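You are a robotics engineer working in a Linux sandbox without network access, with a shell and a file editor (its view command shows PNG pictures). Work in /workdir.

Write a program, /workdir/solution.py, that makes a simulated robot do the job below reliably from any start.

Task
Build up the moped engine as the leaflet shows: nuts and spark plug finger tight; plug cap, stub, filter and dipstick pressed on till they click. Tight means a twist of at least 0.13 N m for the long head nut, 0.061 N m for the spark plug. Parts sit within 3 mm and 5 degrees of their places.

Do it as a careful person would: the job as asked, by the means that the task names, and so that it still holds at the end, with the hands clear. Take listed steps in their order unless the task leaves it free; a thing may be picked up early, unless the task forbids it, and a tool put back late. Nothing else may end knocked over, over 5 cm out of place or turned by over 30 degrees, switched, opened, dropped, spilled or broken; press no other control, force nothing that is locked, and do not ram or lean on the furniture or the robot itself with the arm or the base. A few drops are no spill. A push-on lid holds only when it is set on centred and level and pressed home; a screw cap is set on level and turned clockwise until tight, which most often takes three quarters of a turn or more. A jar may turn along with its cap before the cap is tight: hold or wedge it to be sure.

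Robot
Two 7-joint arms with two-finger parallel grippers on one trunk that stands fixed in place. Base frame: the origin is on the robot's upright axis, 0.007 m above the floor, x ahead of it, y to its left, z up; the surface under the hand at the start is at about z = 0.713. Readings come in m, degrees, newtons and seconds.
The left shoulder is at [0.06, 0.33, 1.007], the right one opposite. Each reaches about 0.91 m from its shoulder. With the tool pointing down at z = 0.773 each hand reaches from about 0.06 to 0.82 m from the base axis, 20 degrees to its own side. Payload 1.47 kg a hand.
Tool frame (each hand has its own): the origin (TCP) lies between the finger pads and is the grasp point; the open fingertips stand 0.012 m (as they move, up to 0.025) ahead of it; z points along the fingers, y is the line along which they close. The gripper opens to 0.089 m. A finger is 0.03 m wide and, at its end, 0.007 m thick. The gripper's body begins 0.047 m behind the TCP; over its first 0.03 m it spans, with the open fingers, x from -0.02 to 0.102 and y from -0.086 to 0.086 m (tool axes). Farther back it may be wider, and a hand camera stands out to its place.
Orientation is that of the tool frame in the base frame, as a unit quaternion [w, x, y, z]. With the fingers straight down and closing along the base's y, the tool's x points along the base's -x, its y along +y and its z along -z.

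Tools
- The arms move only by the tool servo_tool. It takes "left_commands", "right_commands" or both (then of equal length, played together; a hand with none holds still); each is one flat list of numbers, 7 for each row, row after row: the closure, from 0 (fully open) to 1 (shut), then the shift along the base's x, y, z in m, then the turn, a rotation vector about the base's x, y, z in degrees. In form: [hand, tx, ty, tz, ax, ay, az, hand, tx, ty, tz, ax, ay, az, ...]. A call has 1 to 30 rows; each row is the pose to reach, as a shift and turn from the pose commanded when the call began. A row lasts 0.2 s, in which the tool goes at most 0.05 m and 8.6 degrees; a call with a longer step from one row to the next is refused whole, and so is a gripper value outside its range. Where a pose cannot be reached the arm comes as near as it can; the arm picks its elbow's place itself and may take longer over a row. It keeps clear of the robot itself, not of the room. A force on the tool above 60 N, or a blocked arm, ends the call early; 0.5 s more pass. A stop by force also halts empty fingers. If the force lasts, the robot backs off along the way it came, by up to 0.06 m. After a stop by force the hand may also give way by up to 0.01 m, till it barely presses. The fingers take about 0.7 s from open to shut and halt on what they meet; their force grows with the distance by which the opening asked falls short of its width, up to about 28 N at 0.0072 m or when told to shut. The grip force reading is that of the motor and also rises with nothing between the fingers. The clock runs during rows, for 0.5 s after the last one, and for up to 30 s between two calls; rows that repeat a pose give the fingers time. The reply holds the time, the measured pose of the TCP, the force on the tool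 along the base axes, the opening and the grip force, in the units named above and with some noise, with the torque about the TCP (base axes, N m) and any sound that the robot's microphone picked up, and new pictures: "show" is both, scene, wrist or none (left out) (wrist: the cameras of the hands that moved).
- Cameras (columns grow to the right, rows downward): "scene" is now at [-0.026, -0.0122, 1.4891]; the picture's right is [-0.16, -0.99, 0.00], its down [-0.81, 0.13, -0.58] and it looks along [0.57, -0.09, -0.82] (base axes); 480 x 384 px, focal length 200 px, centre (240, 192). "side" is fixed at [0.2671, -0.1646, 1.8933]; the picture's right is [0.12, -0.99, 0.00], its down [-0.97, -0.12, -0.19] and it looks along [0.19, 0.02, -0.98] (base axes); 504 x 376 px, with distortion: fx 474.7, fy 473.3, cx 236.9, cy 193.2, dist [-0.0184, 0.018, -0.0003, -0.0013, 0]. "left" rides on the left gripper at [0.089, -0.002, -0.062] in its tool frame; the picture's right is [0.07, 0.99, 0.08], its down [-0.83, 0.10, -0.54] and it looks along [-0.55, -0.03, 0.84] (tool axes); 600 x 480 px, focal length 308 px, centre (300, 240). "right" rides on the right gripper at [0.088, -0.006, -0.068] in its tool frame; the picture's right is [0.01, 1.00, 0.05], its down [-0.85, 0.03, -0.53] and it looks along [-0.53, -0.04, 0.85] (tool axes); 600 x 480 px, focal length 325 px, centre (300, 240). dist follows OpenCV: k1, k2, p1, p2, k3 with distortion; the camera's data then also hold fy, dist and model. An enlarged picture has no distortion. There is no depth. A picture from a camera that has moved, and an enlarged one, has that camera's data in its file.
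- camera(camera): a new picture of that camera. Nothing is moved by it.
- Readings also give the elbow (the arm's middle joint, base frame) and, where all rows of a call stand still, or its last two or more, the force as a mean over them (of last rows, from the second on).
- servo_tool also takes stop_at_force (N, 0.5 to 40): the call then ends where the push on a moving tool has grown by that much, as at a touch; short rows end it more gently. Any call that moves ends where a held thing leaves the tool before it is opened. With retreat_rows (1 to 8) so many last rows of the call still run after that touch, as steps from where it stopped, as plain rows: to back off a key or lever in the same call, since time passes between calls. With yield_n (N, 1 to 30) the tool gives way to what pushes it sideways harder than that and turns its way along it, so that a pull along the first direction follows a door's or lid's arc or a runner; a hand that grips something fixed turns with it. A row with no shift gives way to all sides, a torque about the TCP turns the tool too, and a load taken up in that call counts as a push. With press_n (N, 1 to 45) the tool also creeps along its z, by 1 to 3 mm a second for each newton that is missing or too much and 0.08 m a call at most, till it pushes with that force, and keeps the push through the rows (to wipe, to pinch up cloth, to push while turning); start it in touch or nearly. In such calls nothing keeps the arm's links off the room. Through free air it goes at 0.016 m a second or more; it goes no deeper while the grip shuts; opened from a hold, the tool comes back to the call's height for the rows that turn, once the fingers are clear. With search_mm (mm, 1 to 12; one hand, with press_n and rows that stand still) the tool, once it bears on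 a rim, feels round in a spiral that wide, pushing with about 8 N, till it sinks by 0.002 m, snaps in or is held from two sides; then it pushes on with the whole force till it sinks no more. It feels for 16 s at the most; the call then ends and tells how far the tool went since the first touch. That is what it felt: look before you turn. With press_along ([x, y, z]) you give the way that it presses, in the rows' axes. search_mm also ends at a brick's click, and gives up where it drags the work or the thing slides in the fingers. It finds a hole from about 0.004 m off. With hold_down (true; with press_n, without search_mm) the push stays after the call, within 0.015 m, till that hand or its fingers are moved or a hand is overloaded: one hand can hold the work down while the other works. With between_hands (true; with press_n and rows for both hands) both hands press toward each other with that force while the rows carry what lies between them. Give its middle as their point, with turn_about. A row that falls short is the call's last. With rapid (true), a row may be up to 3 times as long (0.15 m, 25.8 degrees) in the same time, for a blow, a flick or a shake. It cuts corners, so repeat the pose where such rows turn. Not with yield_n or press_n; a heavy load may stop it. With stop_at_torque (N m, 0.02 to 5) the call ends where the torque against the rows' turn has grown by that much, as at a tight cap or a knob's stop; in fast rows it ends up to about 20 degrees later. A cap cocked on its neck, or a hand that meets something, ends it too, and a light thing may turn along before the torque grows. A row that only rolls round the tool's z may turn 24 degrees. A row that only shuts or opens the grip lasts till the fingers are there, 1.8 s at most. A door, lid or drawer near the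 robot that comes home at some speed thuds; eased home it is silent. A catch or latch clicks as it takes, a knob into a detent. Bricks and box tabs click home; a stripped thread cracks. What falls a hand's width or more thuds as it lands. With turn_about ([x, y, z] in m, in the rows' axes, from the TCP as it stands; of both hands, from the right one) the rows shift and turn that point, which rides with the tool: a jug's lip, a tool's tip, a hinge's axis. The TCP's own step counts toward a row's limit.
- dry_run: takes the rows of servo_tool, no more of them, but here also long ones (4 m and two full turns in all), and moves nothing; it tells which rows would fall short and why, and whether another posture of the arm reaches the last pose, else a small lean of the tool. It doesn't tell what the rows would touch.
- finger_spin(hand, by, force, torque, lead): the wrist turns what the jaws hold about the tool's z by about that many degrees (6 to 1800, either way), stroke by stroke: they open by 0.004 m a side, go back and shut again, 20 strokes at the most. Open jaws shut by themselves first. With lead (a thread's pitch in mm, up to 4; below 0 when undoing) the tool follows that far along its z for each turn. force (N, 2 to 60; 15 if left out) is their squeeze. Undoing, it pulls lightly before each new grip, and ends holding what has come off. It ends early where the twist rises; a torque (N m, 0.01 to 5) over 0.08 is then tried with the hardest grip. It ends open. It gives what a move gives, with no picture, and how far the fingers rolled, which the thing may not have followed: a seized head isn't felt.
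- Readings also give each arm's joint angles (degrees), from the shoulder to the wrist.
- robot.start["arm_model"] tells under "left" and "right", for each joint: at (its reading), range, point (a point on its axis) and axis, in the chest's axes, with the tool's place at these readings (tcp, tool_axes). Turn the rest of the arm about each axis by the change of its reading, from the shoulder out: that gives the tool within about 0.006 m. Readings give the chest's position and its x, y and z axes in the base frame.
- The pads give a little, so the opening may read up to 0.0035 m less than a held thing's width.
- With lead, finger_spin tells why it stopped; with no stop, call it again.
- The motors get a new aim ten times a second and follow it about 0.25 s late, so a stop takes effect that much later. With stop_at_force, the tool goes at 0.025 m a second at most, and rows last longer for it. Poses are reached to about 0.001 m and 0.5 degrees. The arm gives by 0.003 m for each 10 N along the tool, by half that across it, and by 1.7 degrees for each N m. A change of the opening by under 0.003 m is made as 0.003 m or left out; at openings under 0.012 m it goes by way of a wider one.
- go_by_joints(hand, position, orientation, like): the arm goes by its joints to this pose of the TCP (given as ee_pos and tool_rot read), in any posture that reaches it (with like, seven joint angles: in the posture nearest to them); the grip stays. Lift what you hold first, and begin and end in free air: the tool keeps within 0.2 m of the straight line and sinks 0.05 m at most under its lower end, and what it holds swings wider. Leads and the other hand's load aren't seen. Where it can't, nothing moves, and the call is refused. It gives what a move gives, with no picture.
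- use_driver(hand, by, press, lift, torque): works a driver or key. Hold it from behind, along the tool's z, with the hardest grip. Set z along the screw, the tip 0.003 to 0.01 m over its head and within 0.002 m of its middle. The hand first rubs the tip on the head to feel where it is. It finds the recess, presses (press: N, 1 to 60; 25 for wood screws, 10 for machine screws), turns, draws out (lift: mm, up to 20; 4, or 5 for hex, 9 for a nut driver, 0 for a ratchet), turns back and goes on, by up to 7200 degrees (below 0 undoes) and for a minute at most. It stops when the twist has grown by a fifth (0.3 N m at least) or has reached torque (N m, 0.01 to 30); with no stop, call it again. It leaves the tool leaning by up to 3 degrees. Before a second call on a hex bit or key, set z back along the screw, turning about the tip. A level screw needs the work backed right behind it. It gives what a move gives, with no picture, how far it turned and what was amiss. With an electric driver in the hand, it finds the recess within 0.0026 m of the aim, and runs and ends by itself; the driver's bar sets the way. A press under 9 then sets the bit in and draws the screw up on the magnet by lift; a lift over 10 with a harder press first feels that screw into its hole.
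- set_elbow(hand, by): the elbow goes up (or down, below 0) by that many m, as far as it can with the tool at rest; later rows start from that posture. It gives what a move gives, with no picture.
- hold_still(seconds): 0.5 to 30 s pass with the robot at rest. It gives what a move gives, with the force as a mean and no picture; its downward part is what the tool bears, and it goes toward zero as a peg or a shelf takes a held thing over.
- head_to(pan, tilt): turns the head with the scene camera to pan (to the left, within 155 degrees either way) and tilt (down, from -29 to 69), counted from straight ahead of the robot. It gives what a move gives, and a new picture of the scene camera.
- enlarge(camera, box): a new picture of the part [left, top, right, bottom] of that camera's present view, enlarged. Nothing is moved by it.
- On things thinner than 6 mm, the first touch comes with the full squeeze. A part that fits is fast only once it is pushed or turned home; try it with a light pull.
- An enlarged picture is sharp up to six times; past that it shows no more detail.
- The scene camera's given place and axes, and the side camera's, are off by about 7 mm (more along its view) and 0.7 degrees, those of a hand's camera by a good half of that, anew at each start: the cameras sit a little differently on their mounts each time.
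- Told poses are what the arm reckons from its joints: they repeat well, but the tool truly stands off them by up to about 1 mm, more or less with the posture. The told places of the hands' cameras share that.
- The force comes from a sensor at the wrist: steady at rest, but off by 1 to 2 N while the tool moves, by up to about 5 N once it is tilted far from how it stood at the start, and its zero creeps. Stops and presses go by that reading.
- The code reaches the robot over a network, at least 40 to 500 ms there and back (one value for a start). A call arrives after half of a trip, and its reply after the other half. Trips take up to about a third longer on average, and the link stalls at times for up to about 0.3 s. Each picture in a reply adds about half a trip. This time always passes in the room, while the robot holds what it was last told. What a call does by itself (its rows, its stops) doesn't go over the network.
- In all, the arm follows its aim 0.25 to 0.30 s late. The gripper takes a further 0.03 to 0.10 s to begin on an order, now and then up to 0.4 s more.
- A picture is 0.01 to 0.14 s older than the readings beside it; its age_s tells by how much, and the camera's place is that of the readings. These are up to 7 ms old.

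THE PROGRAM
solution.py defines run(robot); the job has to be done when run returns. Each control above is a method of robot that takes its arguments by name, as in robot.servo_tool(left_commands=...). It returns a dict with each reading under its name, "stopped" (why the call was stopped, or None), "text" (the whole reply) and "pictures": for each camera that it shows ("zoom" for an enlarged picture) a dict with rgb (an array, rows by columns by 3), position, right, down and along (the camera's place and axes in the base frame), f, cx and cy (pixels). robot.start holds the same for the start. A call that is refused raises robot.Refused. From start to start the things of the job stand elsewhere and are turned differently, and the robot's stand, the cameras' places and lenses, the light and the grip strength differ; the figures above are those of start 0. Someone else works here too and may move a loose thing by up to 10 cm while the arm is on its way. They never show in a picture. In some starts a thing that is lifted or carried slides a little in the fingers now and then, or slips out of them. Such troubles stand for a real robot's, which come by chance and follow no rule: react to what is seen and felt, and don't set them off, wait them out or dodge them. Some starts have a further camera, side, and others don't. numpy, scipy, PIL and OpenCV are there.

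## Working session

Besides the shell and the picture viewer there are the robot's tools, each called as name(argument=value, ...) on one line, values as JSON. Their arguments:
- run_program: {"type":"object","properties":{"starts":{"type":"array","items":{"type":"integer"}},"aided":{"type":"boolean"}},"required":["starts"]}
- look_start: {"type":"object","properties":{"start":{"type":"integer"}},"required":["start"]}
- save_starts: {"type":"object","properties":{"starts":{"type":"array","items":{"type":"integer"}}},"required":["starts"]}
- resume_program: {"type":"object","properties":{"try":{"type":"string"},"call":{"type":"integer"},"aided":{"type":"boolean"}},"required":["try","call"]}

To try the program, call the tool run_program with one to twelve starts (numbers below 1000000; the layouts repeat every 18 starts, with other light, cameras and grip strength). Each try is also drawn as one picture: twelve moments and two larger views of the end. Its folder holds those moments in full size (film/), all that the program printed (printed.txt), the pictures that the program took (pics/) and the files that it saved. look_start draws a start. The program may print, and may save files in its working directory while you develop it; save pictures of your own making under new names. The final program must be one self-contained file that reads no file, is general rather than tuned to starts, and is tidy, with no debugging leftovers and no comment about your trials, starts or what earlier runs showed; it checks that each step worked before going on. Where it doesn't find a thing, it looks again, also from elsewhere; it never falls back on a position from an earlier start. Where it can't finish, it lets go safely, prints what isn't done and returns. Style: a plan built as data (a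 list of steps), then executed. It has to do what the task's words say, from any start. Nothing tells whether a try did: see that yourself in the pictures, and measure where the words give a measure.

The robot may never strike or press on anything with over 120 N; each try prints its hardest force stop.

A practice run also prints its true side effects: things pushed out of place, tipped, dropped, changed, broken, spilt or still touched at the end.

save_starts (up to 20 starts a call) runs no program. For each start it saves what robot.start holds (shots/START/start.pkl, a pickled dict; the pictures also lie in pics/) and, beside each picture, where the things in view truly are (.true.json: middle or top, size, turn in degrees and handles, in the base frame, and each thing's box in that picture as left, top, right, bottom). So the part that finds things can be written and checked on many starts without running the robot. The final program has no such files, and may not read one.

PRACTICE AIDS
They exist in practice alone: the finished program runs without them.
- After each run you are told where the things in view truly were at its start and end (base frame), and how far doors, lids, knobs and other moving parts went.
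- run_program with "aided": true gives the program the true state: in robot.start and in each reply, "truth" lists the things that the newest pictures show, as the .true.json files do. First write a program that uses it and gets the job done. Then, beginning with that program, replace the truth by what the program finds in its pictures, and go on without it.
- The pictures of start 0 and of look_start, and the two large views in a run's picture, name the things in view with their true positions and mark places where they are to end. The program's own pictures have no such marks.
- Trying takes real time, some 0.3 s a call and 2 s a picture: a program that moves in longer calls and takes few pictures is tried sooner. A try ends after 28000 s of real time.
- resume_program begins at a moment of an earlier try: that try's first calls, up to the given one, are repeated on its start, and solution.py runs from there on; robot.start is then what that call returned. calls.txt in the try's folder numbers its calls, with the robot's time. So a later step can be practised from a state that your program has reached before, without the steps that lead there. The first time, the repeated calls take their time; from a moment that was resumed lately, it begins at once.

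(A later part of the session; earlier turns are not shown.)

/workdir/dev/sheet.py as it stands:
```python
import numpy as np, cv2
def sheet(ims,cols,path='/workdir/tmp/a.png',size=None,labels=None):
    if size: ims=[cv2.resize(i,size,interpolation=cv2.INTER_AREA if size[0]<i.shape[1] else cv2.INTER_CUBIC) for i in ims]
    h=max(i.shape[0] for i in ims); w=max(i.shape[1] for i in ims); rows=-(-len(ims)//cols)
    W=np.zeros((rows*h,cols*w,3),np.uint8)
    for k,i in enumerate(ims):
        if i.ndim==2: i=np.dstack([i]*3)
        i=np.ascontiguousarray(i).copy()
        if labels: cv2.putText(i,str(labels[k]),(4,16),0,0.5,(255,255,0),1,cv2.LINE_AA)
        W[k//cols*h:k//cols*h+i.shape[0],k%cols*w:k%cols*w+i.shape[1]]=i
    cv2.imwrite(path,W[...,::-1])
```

run_program(starts=[18,19,20,21,22,23,24,25,26,27,28,29], aided=true)

```text
start 18: the program ran to its end; ended at 84 s after 101 calls; force stops 0; side effects: none; picture: runs/009_start18/film.png
truly, at the start (base frame, m): base gasket middle [0.379, 0.221, 0.729], turned 72.0 degrees; finned cylinder barrel middle [0.395, -0.002, 0.747], turned 68.0 degrees; copper head gasket middle [0.362, 0.108, 0.729], turned -100.0 degrees; cylinder head middle [0.551, 0.169, 0.73], turned 130.0 degrees; thick washer middle [0.354, -0.354, 0.732], turned -71.0 degrees; thick washer middle [0.358, -0.401, 0.732], turned -102.0 degrees; thick washer middle [0.36, -0.449, 0.732], turned -68.0 degrees; thick washer middle [0.362, -0.497, 0.732], turned -72.0 degrees; long head nut middle [0.501, -0.26, 0.72], turned 113.0 degrees; long head nut middle [0.423, -0.149, 0.72], turned -57.0 degrees; long head nut middle [0.657, -0.553, 0.72], turned -27.0 degrees; long head nut middle [0.395, -0.22, 0.72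], turned -37.0 degrees; spark plug middle [0.539, -0.504, 0.722], turned 178.0 degrees; spark plug cap middle [0.346, -0.248, 0.724], turned 56.0 degrees; intake stub middle [0.69, -0.128, 0.728], turned -50.0 degrees; air filter middle [0.626, -0.27, 0.737], turned 147.0 degrees
truly, at the end (base frame, m): base gasket middle [0.379, 0.221, 0.729], turned 72.0 degrees; finned cylinder barrel middle [0.395, -0.002, 0.747], turned 68.0 degrees; copper head gasket middle [0.362, 0.108, 0.729], turned -100.0 degrees; cylinder head middle [0.551, 0.169, 0.73], turned 130.0 degrees; thick washer middle [0.354, -0.354, 0.732], turned -71.0 degrees; thick washer middle [0.358, -0.401, 0.732], turned -102.0 degrees; thick washer middle [0.36, -0.449, 0.732], turned -68.0 degrees; thick washer middle [0.362, -0.497, 0.732], turned -72.0 degrees; long head nut middle [0.501, -0.26, 0.72], turned 113.0 degrees; long head nut middle [0.423, -0.149, 0.72], turned -57.0 degrees; long head nut middle [0.657, -0.553, 0.72], turned -27.0 degrees; long head nut middle [0.395, -0.22, 0.72], turned -37.0 degrees; spark plug middle [0.539, -0.504, 0.722], turned 178.0 degrees; spark plug cap middle [0.346, -0.248, 0.724], turned 56.0 degrees; intake stub middle [0.69, -0.128, 0.728], turned -50.0 degrees; air filter middle [0.626, -0.27, 0.737], turned 147.0 degrees
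78.82885479927063

start 19: the program ran to its end; ended at 104 s after 97 calls; force stops 0; side effects: none; picture: runs/009_start19/film.png
truly, at the start (base frame, m): base gasket middle [0.307, 0.076, 0.733], turned 108.0 degrees; finned cylinder barrel middle [0.43, 0.151, 0.749], turned -53.0 degrees; copper head gasket middle [0.307, 0.188, 0.733], turned 70.0 degrees; cylinder head middle [0.513, 0.287, 0.732], turned 152.0 degrees; thick washer middle [0.271, -0.206, 0.734], turned -57.0 degrees; thick washer middle [0.275, -0.253, 0.734], turned 84.0 degrees; thick washer middle [0.278, -0.3, 0.734], turned -103.0 degrees; thick washer middle [0.282, -0.348, 0.734], turned -70.0 degrees; long head nut middle [0.561, -0.231, 0.722], turned 142.0 degrees; long head nut middle [0.314, -0.019, 0.722], turned 25.0 degrees; long head nut middle [0.605, -0.21, 0.722], turned 96.0 degrees; long head nut middle [0.537, -0.176, 0.722], turned -124.0 degrees; spark plug middle [0.575, -0.01, 0.724], turned 72.0 degrees; spark plug cap middle [0.55, 0.094, 0.726], turned -102.0 degrees; intake stub middle [0.244, -0.037, 0.73], turned 101.0 degrees; air filter middle [0.581, -0.101, 0.739], turned 18.0 degrees
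truly, at the end (base frame, m): base gasket middle [0.307, 0.076, 0.733], turned 108.0 degrees; finned cylinder barrel middle [0.43, 0.151, 0.749], turned -53.0 degrees; copper head gasket middle [0.307, 0.188, 0.733], turned 70.0 degrees; cylinder head middle [0.513, 0.287, 0.732], turned 152.0 degrees; thick washer middle [0.271, -0.206, 0.734], turned -57.0 degrees; thick washer middle [0.275, -0.253, 0.734], turned 84.0 degrees; thick washer middle [0.278, -0.3, 0.734], turned -103.0 degrees; thick washer middle [0.282, -0.348, 0.734], turned -70.0 degrees; long head nut middle [0.561, -0.231, 0.722], turned 142.0 degrees; long head nut middle [0.314, -0.019, 0.722], turned 25.0 degrees; long head nut middle [0.605, -0.21, 0.722], turned 96.0 degrees; long head nut middle [0.537, -0.176, 0.722], turned -124.0 degrees; spark plug middle [0.575, -0.01, 0.724], turned 72.0 degrees; spark plug cap middle [0.55, 0.094, 0.726], turned -102.0 degrees; intake stub middle [0.244, -0.037, 0.73], turned 101.0 degrees; air filter middle [0.581, -0.101, 0.739], turned 18.0 degrees
right [ 14.  -5.   0. 109.  -0.  76.  94.] [5.9, -5.0, 7.9, 108.7, 0.7, 76.5, 93.5]
left [ 14.  -5.   0. 109.  -0.  76.  94.] [5.4, -5.1, 8.1, 108.8, 0.8, 76.2, 93.3]
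83.60713720321655

start 20: the program ran to its end; ended at 81 s after 101 calls; force stops 0; side effects: none; picture: runs/009_start20/film.png
truly, at the start (base frame, m): base gasket middle [0.346, 0.353, 0.741], turned 95.0 degrees; finned cylinder barrel middle [0.322, 0.095, 0.758], turned 178.0 degrees; copper head gasket middle [0.321, 0.256, 0.741], turned 69.0 degrees; cylinder head middle [0.532, 0.339, 0.741], turned 13.0 degrees; thick washer middle [0.304, -0.113, 0.743], turned 89.0 degrees; thick washer middle [0.297, -0.159, 0.743], turned 83.0 degrees; thick washer middle [0.291, -0.204, 0.743], turned 65.0 degrees; thick washer middle [0.284, -0.251, 0.743], turned 107.0 degrees; long head nut middle [0.297, 0.005, 0.731], turned 103.0 degrees; long head nut middle [0.586, -0.325, 0.731], turned -122.0 degrees; long head nut middle [0.509, -0.122, 0.731], turned 58.0 degrees; long head nut middle [0.302, -0.347, 0.731], turned 58.0 degrees; spark plug middle [0.238, -0.108, 0.733], turned -16.0 degrees; spark plug cap middle [0.591, -0.071, 0.735], turned -176.0 degrees; intake stub middle [0.612, -0.26, 0.739], turned -129.0 degrees; air filter middle [0.637, 0.09, 0.748], turned -55.0 degrees
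truly, at the end (base frame, m): base gasket middle [0.346, 0.353, 0.741], turned 95.0 degrees; finned cylinder barrel middle [0.322, 0.095, 0.758], turned 178.0 degrees; copper head gasket middle [0.321, 0.256, 0.741], turned 69.0 degrees; cylinder head middle [0.532, 0.339, 0.741], turned 13.0 degrees; thick washer middle [0.304, -0.113, 0.743], turned 89.0 degrees; thick washer middle [0.297, -0.159, 0.743], turned 83.0 degrees; thick washer middle [0.291, -0.204, 0.743], turned 65.0 degrees; thick washer middle [0.284, -0.251, 0.743], turned 107.0 degrees; long head nut middle [0.297, 0.005, 0.731], turned 103.0 degrees; long head nut middle [0.586, -0.325, 0.731], turned -122.0 degrees; long head nut middle [0.509, -0.122, 0.731], turned 58.0 degrees; long head nut middle [0.302, -0.347, 0.731], turned 58.0 degrees; spark plug middle [0.238, -0.108, 0.733], turned -16.0 degrees; spark plug cap middle [0.591, -0.071, 0.735], turned -176.0 degrees; intake stub middle [0.612, -0.26, 0.739], turned -129.0 degrees; air filter middle [0.637, 0.09, 0.748], turned -55.0 degrees
right [ 14.  -5.   0. 109.  -0.  76.  94.] [4.5, -5.0, 9.1, 108.8, 1.0, 76.2, 93.3]
77.02413415908813

start 21: the program ran to its end; ended at 85 s after 98 calls; force stops 0; side effects: none; picture: runs/009_start21/film.png
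truly, at the start (base frame, m): base gasket middle [0.286, 0.458, 0.73], turned 93.0 degrees; finned cylinder barrel middle [0.439, 0.486, 0.748], turned 66.0 degrees; copper head gasket middle [0.31, 0.35, 0.73], turned -78.0 degrees; cylinder head middle [0.549, 0.489, 0.731], turned -174.0 degrees; thick washer middle [0.354, -0.11, 0.733], turned 106.0 degrees; thick washer middle [0.358, -0.155, 0.733], turned -90.0 degrees; thick washer middle [0.365, -0.201, 0.733], turned -71.0 degrees; thick washer middle [0.369, -0.248, 0.733], turned 78.0 degrees; long head nut middle [0.599, 0.207, 0.721], turned 38.0 degrees; long head nut middle [0.744, -0.059, 0.721], turned 135.0 degrees; long head nut middle [0.34, 0.037, 0.721], turned -45.0 degrees; long head nut middle [0.295, 0.246, 0.721], turned -44.0 degrees; spark plug middle [0.258, -0.034, 0.723], turned -126.0 degrees; spark plug cap middle [0.523, -0.012, 0.725], turned -153.0 degrees; intake stub middle [0.629, -0.073, 0.729], turned 24.0 degrees; air filter middle [0.569, 0.077, 0.738], turned -65.0 degrees
truly, at the end (base frame, m): base gasket middle [0.286, 0.458, 0.73], turned 93.0 degrees; finned cylinder barrel middle [0.439, 0.486, 0.748], turned 66.0 degrees; copper head gasket middle [0.31, 0.35, 0.73], turned -78.0 degrees; cylinder head middle [0.549, 0.489, 0.731], turned -174.0 degrees; thick washer middle [0.354, -0.11, 0.733], turned 106.0 degrees; thick washer middle [0.358, -0.155, 0.733], turned -90.0 degrees; thick washer middle [0.365, -0.201, 0.733], turned -71.0 degrees; thick washer middle [0.369, -0.248, 0.733], turned 78.0 degrees; long head nut middle [0.599, 0.207, 0.721], turned 38.0 degrees; long head nut middle [0.744, -0.059, 0.721], turned 135.0 degrees; long head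 nut middle [0.34, 0.037, 0.721], turned -45.0 degrees; long head nut middle [0.295, 0.246, 0.721], turned -44.0 degrees; spark plug middle [0.258, -0.034, 0.723], turned -126.0 degrees; spark plug cap middle [0.523, -0.012, 0.725], turned -153.0 degrees; intake stub middle [0.629, -0.073, 0.729], turned 24.0 degrees; air filter middle [0.569, 0.077, 0.738], turned -65.0 degrees
right [ 14.  -5.   0. 109.  -0.  76.  94.] [4.5, -5.1, 9.0, 108.9, 1.0, 76.1, 93.2]
left [ 14.  -5.   0. 109.  -0.  76.  94.] [5.9, -5.2, 7.7, 108.9, 0.8, 76.3, 93.3]
80.6032874584198

start 22: the program ran to its end; ended at 90 s after 108 calls; force stops 0; side effects: none; picture: runs/009_start22/film.png
truly, at the start (base frame, m): base gasket middle [0.452, -0.048, 0.735], turned 82.0 degrees; finned cylinder barrel middle [0.459, 0.064, 0.75], turned -119.0 degrees; copper head gasket middle [0.451, -0.157, 0.735], turned -81.0 degrees; cylinder head middle [0.648, 0.425, 0.734], turned -110.0 degrees; thick washer middle [0.445, 0.316, 0.736], turned 94.0 degrees; thick washer middle [0.436, 0.274, 0.736], turned 98.0 degrees; thick washer middle [0.427, 0.233, 0.736], turned -94.0 degrees; thick washer middle [0.42, 0.189, 0.736], turned 63.0 degrees; long head nut middle [0.728, -0.098, 0.725], turned -142.0 degrees; long head nut middle [0.525, -0.163, 0.725], turned -88.0 degrees; long head nut middle [0.667, -0.348, 0.725], turned 21.0 degrees; long head nut middle [0.745, -0.185, 0.725], turned -55.0 degrees; spark plug middle [0.461, -0.326, 0.727], turned 134.0 degrees; spark plug cap middle [0.586, -0.323, 0.729], turned -174.0 degrees; intake stub middle [0.666, -0.138, 0.733], turned 69.0 degrees; air filter middle [0.705, 0.111, 0.741], turned -93.0 degrees
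truly, at the end (base frame, m): base gasket middle [0.452, -0.048, 0.735], turned 82.0 degrees; finned cylinder barrel middle [0.459, 0.064, 0.75], turned -119.0 degrees; copper head gasket middle [0.451, -0.157, 0.735], turned -81.0 degrees; cylinder head middle [0.648, 0.425, 0.734], turned -110.0 degrees; thick washer middle [0.445, 0.316, 0.736], turned 94.0 degrees; thick washer middle [0.436, 0.274, 0.736], turned 98.0 degrees; thick washer middle [0.427, 0.233, 0.736], turned -94.0 degrees; thick washer middle [0.42, 0.189, 0.736], turned 63.0 degrees; long head nut middle [0.728, -0.098, 0.725], turned -142.0 degrees; long head nut middle [0.525, -0.163, 0.725], turned -88.0 degrees; long head nut middle [0.667, -0.348, 0.725], turned 21.0 degrees; long head nut middle [0.745, -0.185, 0.725], turned -55.0 degrees; spark plug middle [0.461, -0.326, 0.727], turned 134.0 degrees; spark plug cap middle [0.586, -0.323, 0.729], turned -174.0 degrees; intake stub middle [0.666, -0.138, 0.733], turned 69.0 degrees; air filter middle [0.705, 0.111, 0.741], turned -93.0 degrees
right [ 14.  -5.   0. 109.   0.  76.  94.] [5.2, -4.9, 8.5, 108.7, 0.8, 76.3, 93.4]
80.36322164535522

start 23: the program ran to its end; ended at 83 s after 104 calls; force stops 0; side effects: none; picture: runs/009_start23/film.png
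truly, at the start (base frame, m): base gasket middle [0.325, 0.4, 0.734], turned -88.0 degrees; finned cylinder barrel middle [0.525, 0.297, 0.749], turned 117.0 degrees; copper head gasket middle [0.353, 0.303, 0.734], turned -76.0 degrees; cylinder head middle [0.55, 0.458, 0.733], turned -18.0 degrees; thick washer middle [0.381, -0.114, 0.734], turned 120.0 degrees; thick washer middle [0.379, -0.157, 0.734], turned -90.0 degrees; thick washer middle [0.378, -0.201, 0.734], turned -82.0 degrees; thick washer middle [0.377, -0.244, 0.734], turned 70.0 degrees; long head nut middle [0.329, 0.162, 0.724], turned -172.0 degrees; long head nut middle [0.318, -0.007, 0.724], turned -134.0 degrees; long head nut middle [0.43, -0.276, 0.724], turned 137.0 degrees; long head nut middle [0.313, -0.203, 0.724], turned 50.0 degrees; spark plug middle [0.366, 0.061, 0.725], turned -144.0 degrees; spark plug cap middle [0.464, -0.314, 0.727], turned -8.0 degrees; intake stub middle [0.559, -0.33, 0.731], turned -89.0 degrees; air filter middle [0.6, 0.04, 0.739], turned 58.0 degrees
truly, at the end (base frame, m): base gasket middle [0.325, 0.4, 0.734], turned -88.0 degrees; finned cylinder barrel middle [0.525, 0.297, 0.749], turned 117.0 degrees; copper head gasket middle [0.353, 0.303, 0.734], turned -76.0 degrees; cylinder head middle [0.55, 0.458, 0.733], turned -18.0 degrees; thick washer middle [0.381, -0.114, 0.734], turned 120.0 degrees; thick washer middle [0.379, -0.157, 0.734], turned -90.0 degrees; thick washer middle [0.378, -0.201, 0.734], turned -82.0 degrees; thick washer middle [0.377, -0.244, 0.734], turned 70.0 degrees; long head nut middle [0.329, 0.162, 0.724], turned -172.0 degrees; long head nut middle [0.318, -0.007, 0.724], turned -134.0 degrees; long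 head nut middle [0.43, -0.276, 0.724], turned 137.0 degrees; long head nut middle [0.313, -0.203, 0.724], turned 50.0 degrees; spark plug middle [0.366, 0.061, 0.725], turned -144.0 degrees; spark plug cap middle [0.464, -0.314, 0.727], turned -8.0 degrees; intake stub middle [0.559, -0.33, 0.731], turned -89.0 degrees; air filter middle [0.6, 0.04, 0.739], turned 58.0 degrees
right [ 14.  -5.   0. 109.   0.  76.  94.] [5.3, -5.1, 8.2, 108.8, 1.0, 76.2, 93.4]
80.30419087409973

start 24: the program ran to its end; ended at 80 s after 104 calls; force stops 0; side effects: none; picture: runs/009_start24/film.png
truly, at the start (base frame, m): base gasket middle [0.409, 0.309, 0.73], turned -71.0 degrees; finned cylinder barrel middle [0.361, 0.17, 0.748], turned 145.0 degrees; copper head gasket middle [0.386, 0.417, 0.73], turned 114.0 degrees; cylinder head middle [0.547, 0.326, 0.73], turned -109.0 degrees; thick washer middle [0.342, -0.02, 0.732], turned 70.0 degrees; thick washer middle [0.332, -0.065, 0.732], turned -117.0 degrees; thick washer middle [0.32, -0.11, 0.732], turned 63.0 degrees; thick washer middle [0.31, -0.156, 0.732], turned -105.0 degrees; long head nut middle [0.408, -0.158, 0.721], turned -26.0 degrees; long head nut middle [0.399, 0.016, 0.721], turned -127.0 degrees; long head nut middle [0.604, 0.037, 0.721], turned 3.0 degrees; long head nut middle [0.586, -0.059, 0.721], turned -63.0 degrees; spark plug middle [0.648, 0.122, 0.722], turned 84.0 degrees; spark plug cap middle [0.566, -0.351, 0.724], turned 99.0 degrees; intake stub middle [0.345, 0.055, 0.729], turned -118.0 degrees; air filter middle [0.674, -0.23, 0.737], turned -112.0 degrees
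truly, at the end (base frame, m): base gasket middle [0.409, 0.309, 0.73], turned -71.0 degrees; finned cylinder barrel middle [0.361, 0.17, 0.748], turned 145.0 degrees; copper head gasket middle [0.386, 0.417, 0.73], turned 114.0 degrees; cylinder head middle [0.547, 0.326, 0.73], turned -109.0 degrees; thick washer middle [0.342, -0.02, 0.732], turned 70.0 degrees; thick washer middle [0.332, -0.065, 0.732], turned -117.0 degrees; thick washer middle [0.32, -0.11, 0.732], turned 63.0 degrees; thick washer middle [0.31, -0.156, 0.732], turned -105.0 degrees; long head nut middle [0.408, -0.158, 0.721], turned -26.0 degrees; long head nut middle [0.399, 0.016, 0.721], turned -127.0 degrees; long head nut middle [0.604, 0.037, 0.721], turned 3.0 degrees; long head nut middle [0.586, -0.059, 0.721], turned -63.0 degrees; spark plug middle [0.648, 0.122, 0.722], turned 84.0 degrees; spark plug cap middle [0.566, -0.351, 0.724], turned 99.0 degrees; intake stub middle [0.345, 0.055, 0.729], turned -118.0 degrees; air filter middle [0.674, -0.23, 0.737], turned -112.0 degrees
81.75853753089905

start 25: the program ran to its end; ended at 87 s after 106 calls; force stops 0; side effects: none; picture: runs/009_start25/film.png
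truly, at the start (base frame, m): base gasket middle [0.468, 0.23, 0.745], turned -87.0 degrees; finned cylinder barrel middle [0.69, 0.031, 0.763], turned -176.0 degrees; copper head gasket middle [0.475, 0.121, 0.745], turned -87.0 degrees; cylinder head middle [0.697, 0.196, 0.745], turned -115.0 degrees; thick washer middle [0.457, -0.168, 0.747], turned -90.0 degrees; thick washer middle [0.456, -0.215, 0.747], turned -90.0 degrees; thick washer middle [0.456, -0.263, 0.747], turned -90.0 degrees; thick washer middle [0.456, -0.31, 0.747], turned -90.0 degrees; long head nut middle [0.741, -0.345, 0.735], turned -143.0 degrees; long head nut middle [0.444, -0.103, 0.735], turned 160.0 degrees; long head nut middle [0.398, -0.072, 0.735], turned 152.0 degrees; long head nut middle [0.495, -0.109, 0.735], turned -60.0 degrees; spark plug middle [0.645, -0.274, 0.737], turned -51.0 degrees; spark plug cap middle [0.483, -0.001, 0.739], turned 43.0 degrees; intake stub middle [0.432, -0.532, 0.744], turned -79.0 degrees; air filter middle [0.584, -0.527, 0.752], turned -124.0 degrees
truly, at the end (base frame, m): base gasket middle [0.468, 0.23, 0.745], turned -87.0 degrees; finned cylinder barrel middle [0.69, 0.031, 0.763], turned -176.0 degrees; copper head gasket middle [0.475, 0.121, 0.745], turned -87.0 degrees; cylinder head middle [0.697, 0.196, 0.745], turned -115.0 degrees; thick washer middle [0.457, -0.168, 0.747], turned -90.0 degrees; thick washer middle [0.456, -0.215, 0.747], turned -90.0 degrees; thick washer middle [0.456, -0.263, 0.747], turned -90.0 degrees; thick washer middle [0.456, -0.31, 0.747], turned -90.0 degrees; long head nut middle [0.741, -0.345, 0.735], turned -143.0 degrees; long head nut middle [0.444, -0.103, 0.735], turned 160.0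 degrees; long head nut middle [0.398, -0.072, 0.735], turned 152.0 degrees; long head nut middle [0.495, -0.109, 0.735], turned -60.0 degrees; spark plug middle [0.645, -0.274, 0.737], turned -51.0 degrees; spark plug cap middle [0.483, -0.001, 0.739], turned 43.0 degrees; intake stub middle [0.432, -0.532, 0.744], turned -79.0 degrees; air filter middle [0.584, -0.527, 0.752], turned -124.0 degrees
right [ 14.  -5.   0. 109.  -0.  76.  94.] [5.6, -5.0, 8.0, 108.8, 0.8, 76.4, 93.5]
77.05551934242249

start 26: the program ran to its end; ended at 134 s after 108 calls; force stops 0; side effects: none; picture: runs/009_start26/film.png
truly, at the start (base frame, m): base gasket middle [0.41, 0.363, 0.739], turned -96.0 degrees; finned cylinder barrel middle [0.523, 0.327, 0.756], turned 93.0 degrees; copper head gasket middle [0.414, 0.248, 0.739], turned 87.0 degrees; cylinder head middle [0.688, 0.414, 0.739], turned -91.0 degrees; thick washer middle [0.455, -0.105, 0.741], turned -122.0 degrees; thick washer middle [0.433, -0.148, 0.741], turned -111.0 degrees; thick washer middle [0.411, -0.188, 0.741], turned -119.0 degrees; thick washer middle [0.39, -0.231, 0.741], turned -129.0 degrees; long head nut middle [0.594, -0.147, 0.729], turned 135.0 degrees; long head nut middle [0.614, -0.208, 0.729], turned -72.0 degrees; long head nut middle [0.403, -0.031, 0.729], turned 80.0 degrees; long head nut middle [0.355, -0.168, 0.729], turned -156.0 degrees; spark plug middle [0.341, 0.186, 0.731], turned 35.0 degrees; spark plug cap middle [0.654, 0.031, 0.733], turned 143.0 degrees; intake stub middle [0.345, 0.048, 0.737], turned 53.0 degrees; air filter middle [0.605, -0.067, 0.746], turned -120.0 degrees
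truly, at the end (base frame, m): base gasket middle [0.41, 0.363, 0.739], turned -96.0 degrees; finned cylinder barrel middle [0.523, 0.327, 0.756], turned 93.0 degrees; copper head gasket middle [0.414, 0.248, 0.739], turned 87.0 degrees; cylinder head middle [0.688, 0.414, 0.739], turned -91.0 degrees; thick washer middle [0.455, -0.105, 0.741], turned -122.0 degrees; thick washer middle [0.433, -0.148, 0.741], turned -111.0 degrees; thick washer middle [0.411, -0.188, 0.741], turned -119.0 degrees; thick washer middle [0.39, -0.231, 0.741], turned -129.0 degrees; long head nut middle [0.594, -0.147, 0.729], turned 135.0 degrees; long head nut middle [0.614, -0.208, 0.729], turned -72.0 degrees; long head nut middle [0.403, -0.031, 0.729], turned 80.0 degrees; long head nut middle [0.355, -0.168, 0.729], turned -156.0 degrees; spark plug middle [0.341, 0.186, 0.731], turned 35.0 degrees; spark plug cap middle [0.654, 0.031, 0.733], turned 143.0 degrees; intake stub middle [0.345, 0.048, 0.737], turned 53.0 degrees; air filter middle [0.605, -0.067, 0.746], turned -120.0 degrees
right [ 14.  -5.   0. 109.   0.  76.  94.] [5.3, -4.9, 8.3, 108.6, 0.8, 76.5, 93.5]
97.51418161392212

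start 27: the program ran to its end; ended at 83 s after 104 calls; force stops 0; side effects: none; picture: runs/009_start27/film.png
truly, at the start (base frame, m): base gasket middle [0.493, -0.323, 0.743], turned 100.0 degrees; finned cylinder barrel middle [0.472, 0.03, 0.758], turned -175.0 degrees; copper head gasket middle [0.467, -0.219, 0.743], turned -80.0 degrees; cylinder head middle [0.723, 0.374, 0.741], turned -146.0 degrees; thick washer middle [0.587, 0.368, 0.743], turned 53.0 degrees; thick washer middle [0.565, 0.326, 0.743], turned 40.0 degrees; thick washer middle [0.542, 0.285, 0.743], turned 63.0 degrees; thick washer middle [0.522, 0.245, 0.743], turned -114.0 degrees; long head nut middle [0.76, -0.297, 0.732], turned -63.0 degrees; long head nut middle [0.571, -0.408, 0.732], turned 64.0 degrees; long head nut middle [0.433, -0.454, 0.732], turned 154.0 degrees; long head nut middle [0.73, -0.485, 0.732], turned 46.0 degrees; spark plug middle [0.441, -0.128, 0.734], turned -9.0 degrees; spark plug cap middle [0.724, -0.363, 0.735], turned 16.0 degrees; intake stub middle [0.451, -0.05, 0.74], turned -164.0 degrees; air filter middle [0.655, -0.264, 0.748], turned 157.0 degrees
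truly, at the end (base frame, m): base gasket middle [0.493, -0.323, 0.743], turned 100.0 degrees; finned cylinder barrel middle [0.472, 0.03, 0.758], turned -175.0 degrees; copper head gasket middle [0.467, -0.219, 0.743], turned -80.0 degrees; cylinder head middle [0.723, 0.374, 0.741], turned -146.0 degrees; thick washer middle [0.587, 0.368, 0.743], turned 53.0 degrees; thick washer middle [0.565, 0.326, 0.743], turned 40.0 degrees; thick washer middle [0.542, 0.285, 0.743], turned 63.0 degrees; thick washer middle [0.522, 0.245, 0.743], turned -114.0 degrees; long head nut middle [0.76, -0.297, 0.732], turned -63.0 degrees; long head nut middle [0.571, -0.408, 0.732], turned 64.0 degrees; long head nut middle [0.433, -0.454, 0.732], turned 154.0 degrees; long head nut middle [0.73, -0.485, 0.732], turned 46.0 degrees; spark plug middle [0.441, -0.128, 0.734], turned -9.0 degrees; spark plug cap middle [0.724, -0.363, 0.735], turned 16.0 degrees; intake stub middle [0.451, -0.05, 0.74], turned -164.0 degrees; air filter middle [0.655, -0.264, 0.748], turned 157.0 degrees
left [ 14.  -5.   0. 109.   0.  76.  94.] [5.7, -5.0, 7.9, 108.7, 0.9, 76.3, 93.3]
81.72649455070496

start 28: the program ran to its end; ended at 78 s after 106 calls; force stops 0; side effects: none; picture: runs/009_start28/film.png
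truly, at the start (base frame, m): base gasket middle [0.442, 0.165, 0.736], turned -48.0 degrees; finned cylinder barrel middle [0.7, 0.463, 0.75], turned -159.0 degrees; copper head gasket middle [0.418, 0.268, 0.736], turned -90.0 degrees; cylinder head middle [0.665, 0.283, 0.734], turned 6.0 degrees; thick washer middle [0.475, -0.198, 0.736], turned 66.0 degrees; thick washer middle [0.477, -0.241, 0.736], turned -101.0 degrees; thick washer middle [0.48, -0.284, 0.736], turned -104.0 degrees; thick washer middle [0.48, -0.328, 0.736], turned 106.0 degrees; long head nut middle [0.458, 0.076, 0.725], turned 89.0 degrees; long head nut middle [0.544, -0.104, 0.725], turned -151.0 degrees; long head nut middle [0.72, 0.093, 0.725], turned 18.0 degrees; long head nut middle [0.777, -0.373, 0.725], turned -97.0 degrees; spark plug middle [0.738, -0.182, 0.727], turned 88.0 degrees; spark plug cap middle [0.531, -0.292, 0.729], turned 141.0 degrees; intake stub middle [0.77, -0.091, 0.733], turned -79.0 degrees; air filter middle [0.483, -0.033, 0.741], turned -37.0 degrees
truly, at the end (base frame, m): base gasket middle [0.442, 0.165, 0.736], turned -48.0 degrees; finned cylinder barrel middle [0.7, 0.463, 0.75], turned -159.0 degrees; copper head gasket middle [0.418, 0.268, 0.736], turned -90.0 degrees; cylinder head middle [0.665, 0.283, 0.734], turned 6.0 degrees; thick washer middle [0.475, -0.198, 0.736], turned 66.0 degrees; thick washer middle [0.477, -0.241, 0.736], turned -101.0 degrees; thick washer middle [0.48, -0.284, 0.736], turned -104.0 degrees; thick washer middle [0.48, -0.328, 0.736], turned 106.0 degrees; long head nut middle [0.458, 0.076, 0.725], turned 89.0 degrees; long head nut middle [0.544, -0.104, 0.725], turned -151.0 degrees; long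 head nut middle [0.72, 0.093, 0.725], turned 18.0 degrees; long head nut middle [0.777, -0.373, 0.725], turned -97.0 degrees; spark plug middle [0.738, -0.182, 0.727], turned 88.0 degrees; spark plug cap middle [0.531, -0.292, 0.729], turned 141.0 degrees; intake stub middle [0.77, -0.091, 0.733], turned -79.0 degrees; air filter middle [0.483, -0.033, 0.741], turned -37.0 degrees
80.09252572059631

start 29: the program ran to its end; ended at 97 s after 111 calls; force stops 0; side effects: none; picture: runs/009_start29/film.png
truly, at the start (base frame, m): base gasket middle [0.315, 0.262, 0.736], turned -76.0 degrees; finned cylinder barrel middle [0.44, 0.23, 0.75], turned 5.0 degrees; copper head gasket middle [0.34, 0.163, 0.736], turned -76.0 degrees; cylinder head middle [0.63, 0.399, 0.734], turned 56.0 degrees; thick washer middle [0.35, -0.221, 0.736], turned -93.0 degrees; thick washer middle [0.347, -0.265, 0.736], turned -93.0 degrees; thick washer middle [0.345, -0.309, 0.736], turned -93.0 degrees; thick washer middle [0.343, -0.352, 0.736], turned -93.0 degrees; long head nut middle [0.548, -0.328, 0.725], turned 106.0 degrees; long head nut middle [0.467, -0.341, 0.725], turned -52.0 degrees; long head nut middle [0.393, 0.039, 0.725], turned 100.0 degrees; long head nut middle [0.403, -0.03, 0.725], turned -63.0 degrees; spark plug middle [0.421, -0.211, 0.727], turned -120.0 degrees; spark plug cap middle [0.406, -0.105, 0.728], turned -125.0 degrees; intake stub middle [0.575, -0.415, 0.732], turned 88.0 degrees; air filter middle [0.649, -0.037, 0.741], turned -31.0 degrees
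truly, at the end (base frame, m): base gasket middle [0.315, 0.262, 0.736], turned -76.0 degrees; finned cylinder barrel middle [0.44, 0.23, 0.75], turned 5.0 degrees; copper head gasket middle [0.34, 0.163, 0.736], turned -76.0 degrees; cylinder head middle [0.63, 0.399, 0.734], turned 56.0 degrees; thick washer middle [0.35, -0.221, 0.736], turned -93.0 degrees; thick washer middle [0.347, -0.265, 0.736], turned -93.0 degrees; thick washer middle [0.345, -0.309, 0.736], turned -93.0 degrees; thick washer middle [0.343, -0.352, 0.736], turned -93.0 degrees; long head nut middle [0.548, -0.328, 0.725], turned 106.0 degrees; long head nut middle [0.467, -0.341, 0.725], turned -52.0 degrees; long head nut middle [0.393, 0.039, 0.725], turned 100.0 degrees; long head nut middle [0.403, -0.03, 0.725], turned -63.0 degrees; spark plug middle [0.421, -0.211, 0.727], turned -120.0 degrees; spark plug cap middle [0.406, -0.105, 0.728], turned -125.0 degrees; intake stub middle [0.575, -0.415, 0.732], turned 88.0 degrees; air filter middle [0.649, -0.037, 0.741], turned -31.0 degrees
right [ 14.  -5.   0. 109.  -0.  76.  94.] [5.9, -5.1, 7.6, 108.9, 0.9, 76.2, 93.2]
85.82251715660095
```

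```bash
cd /workdir; du -sh runs
```

```text
1.3G	runs
```

```bash
cd /workdir
for s in 18 19 20 21 22 23 24 25 26 27 28 29; do mv runs/009_start$s/log.pkl data/survey_$s.pkl; done
python3 -c "
import sys,pickle,glob; sys.path.insert(0,'dev')
from sheet import *
ims=[]
for s in range(18,30):
    L=pickle.load(open(f'data/survey_{s}.pkl','rb'))['log']; ims.append(L[1]['rgb'][30:340])
sheet(ims,4)
"
```

```text
(no output)
```

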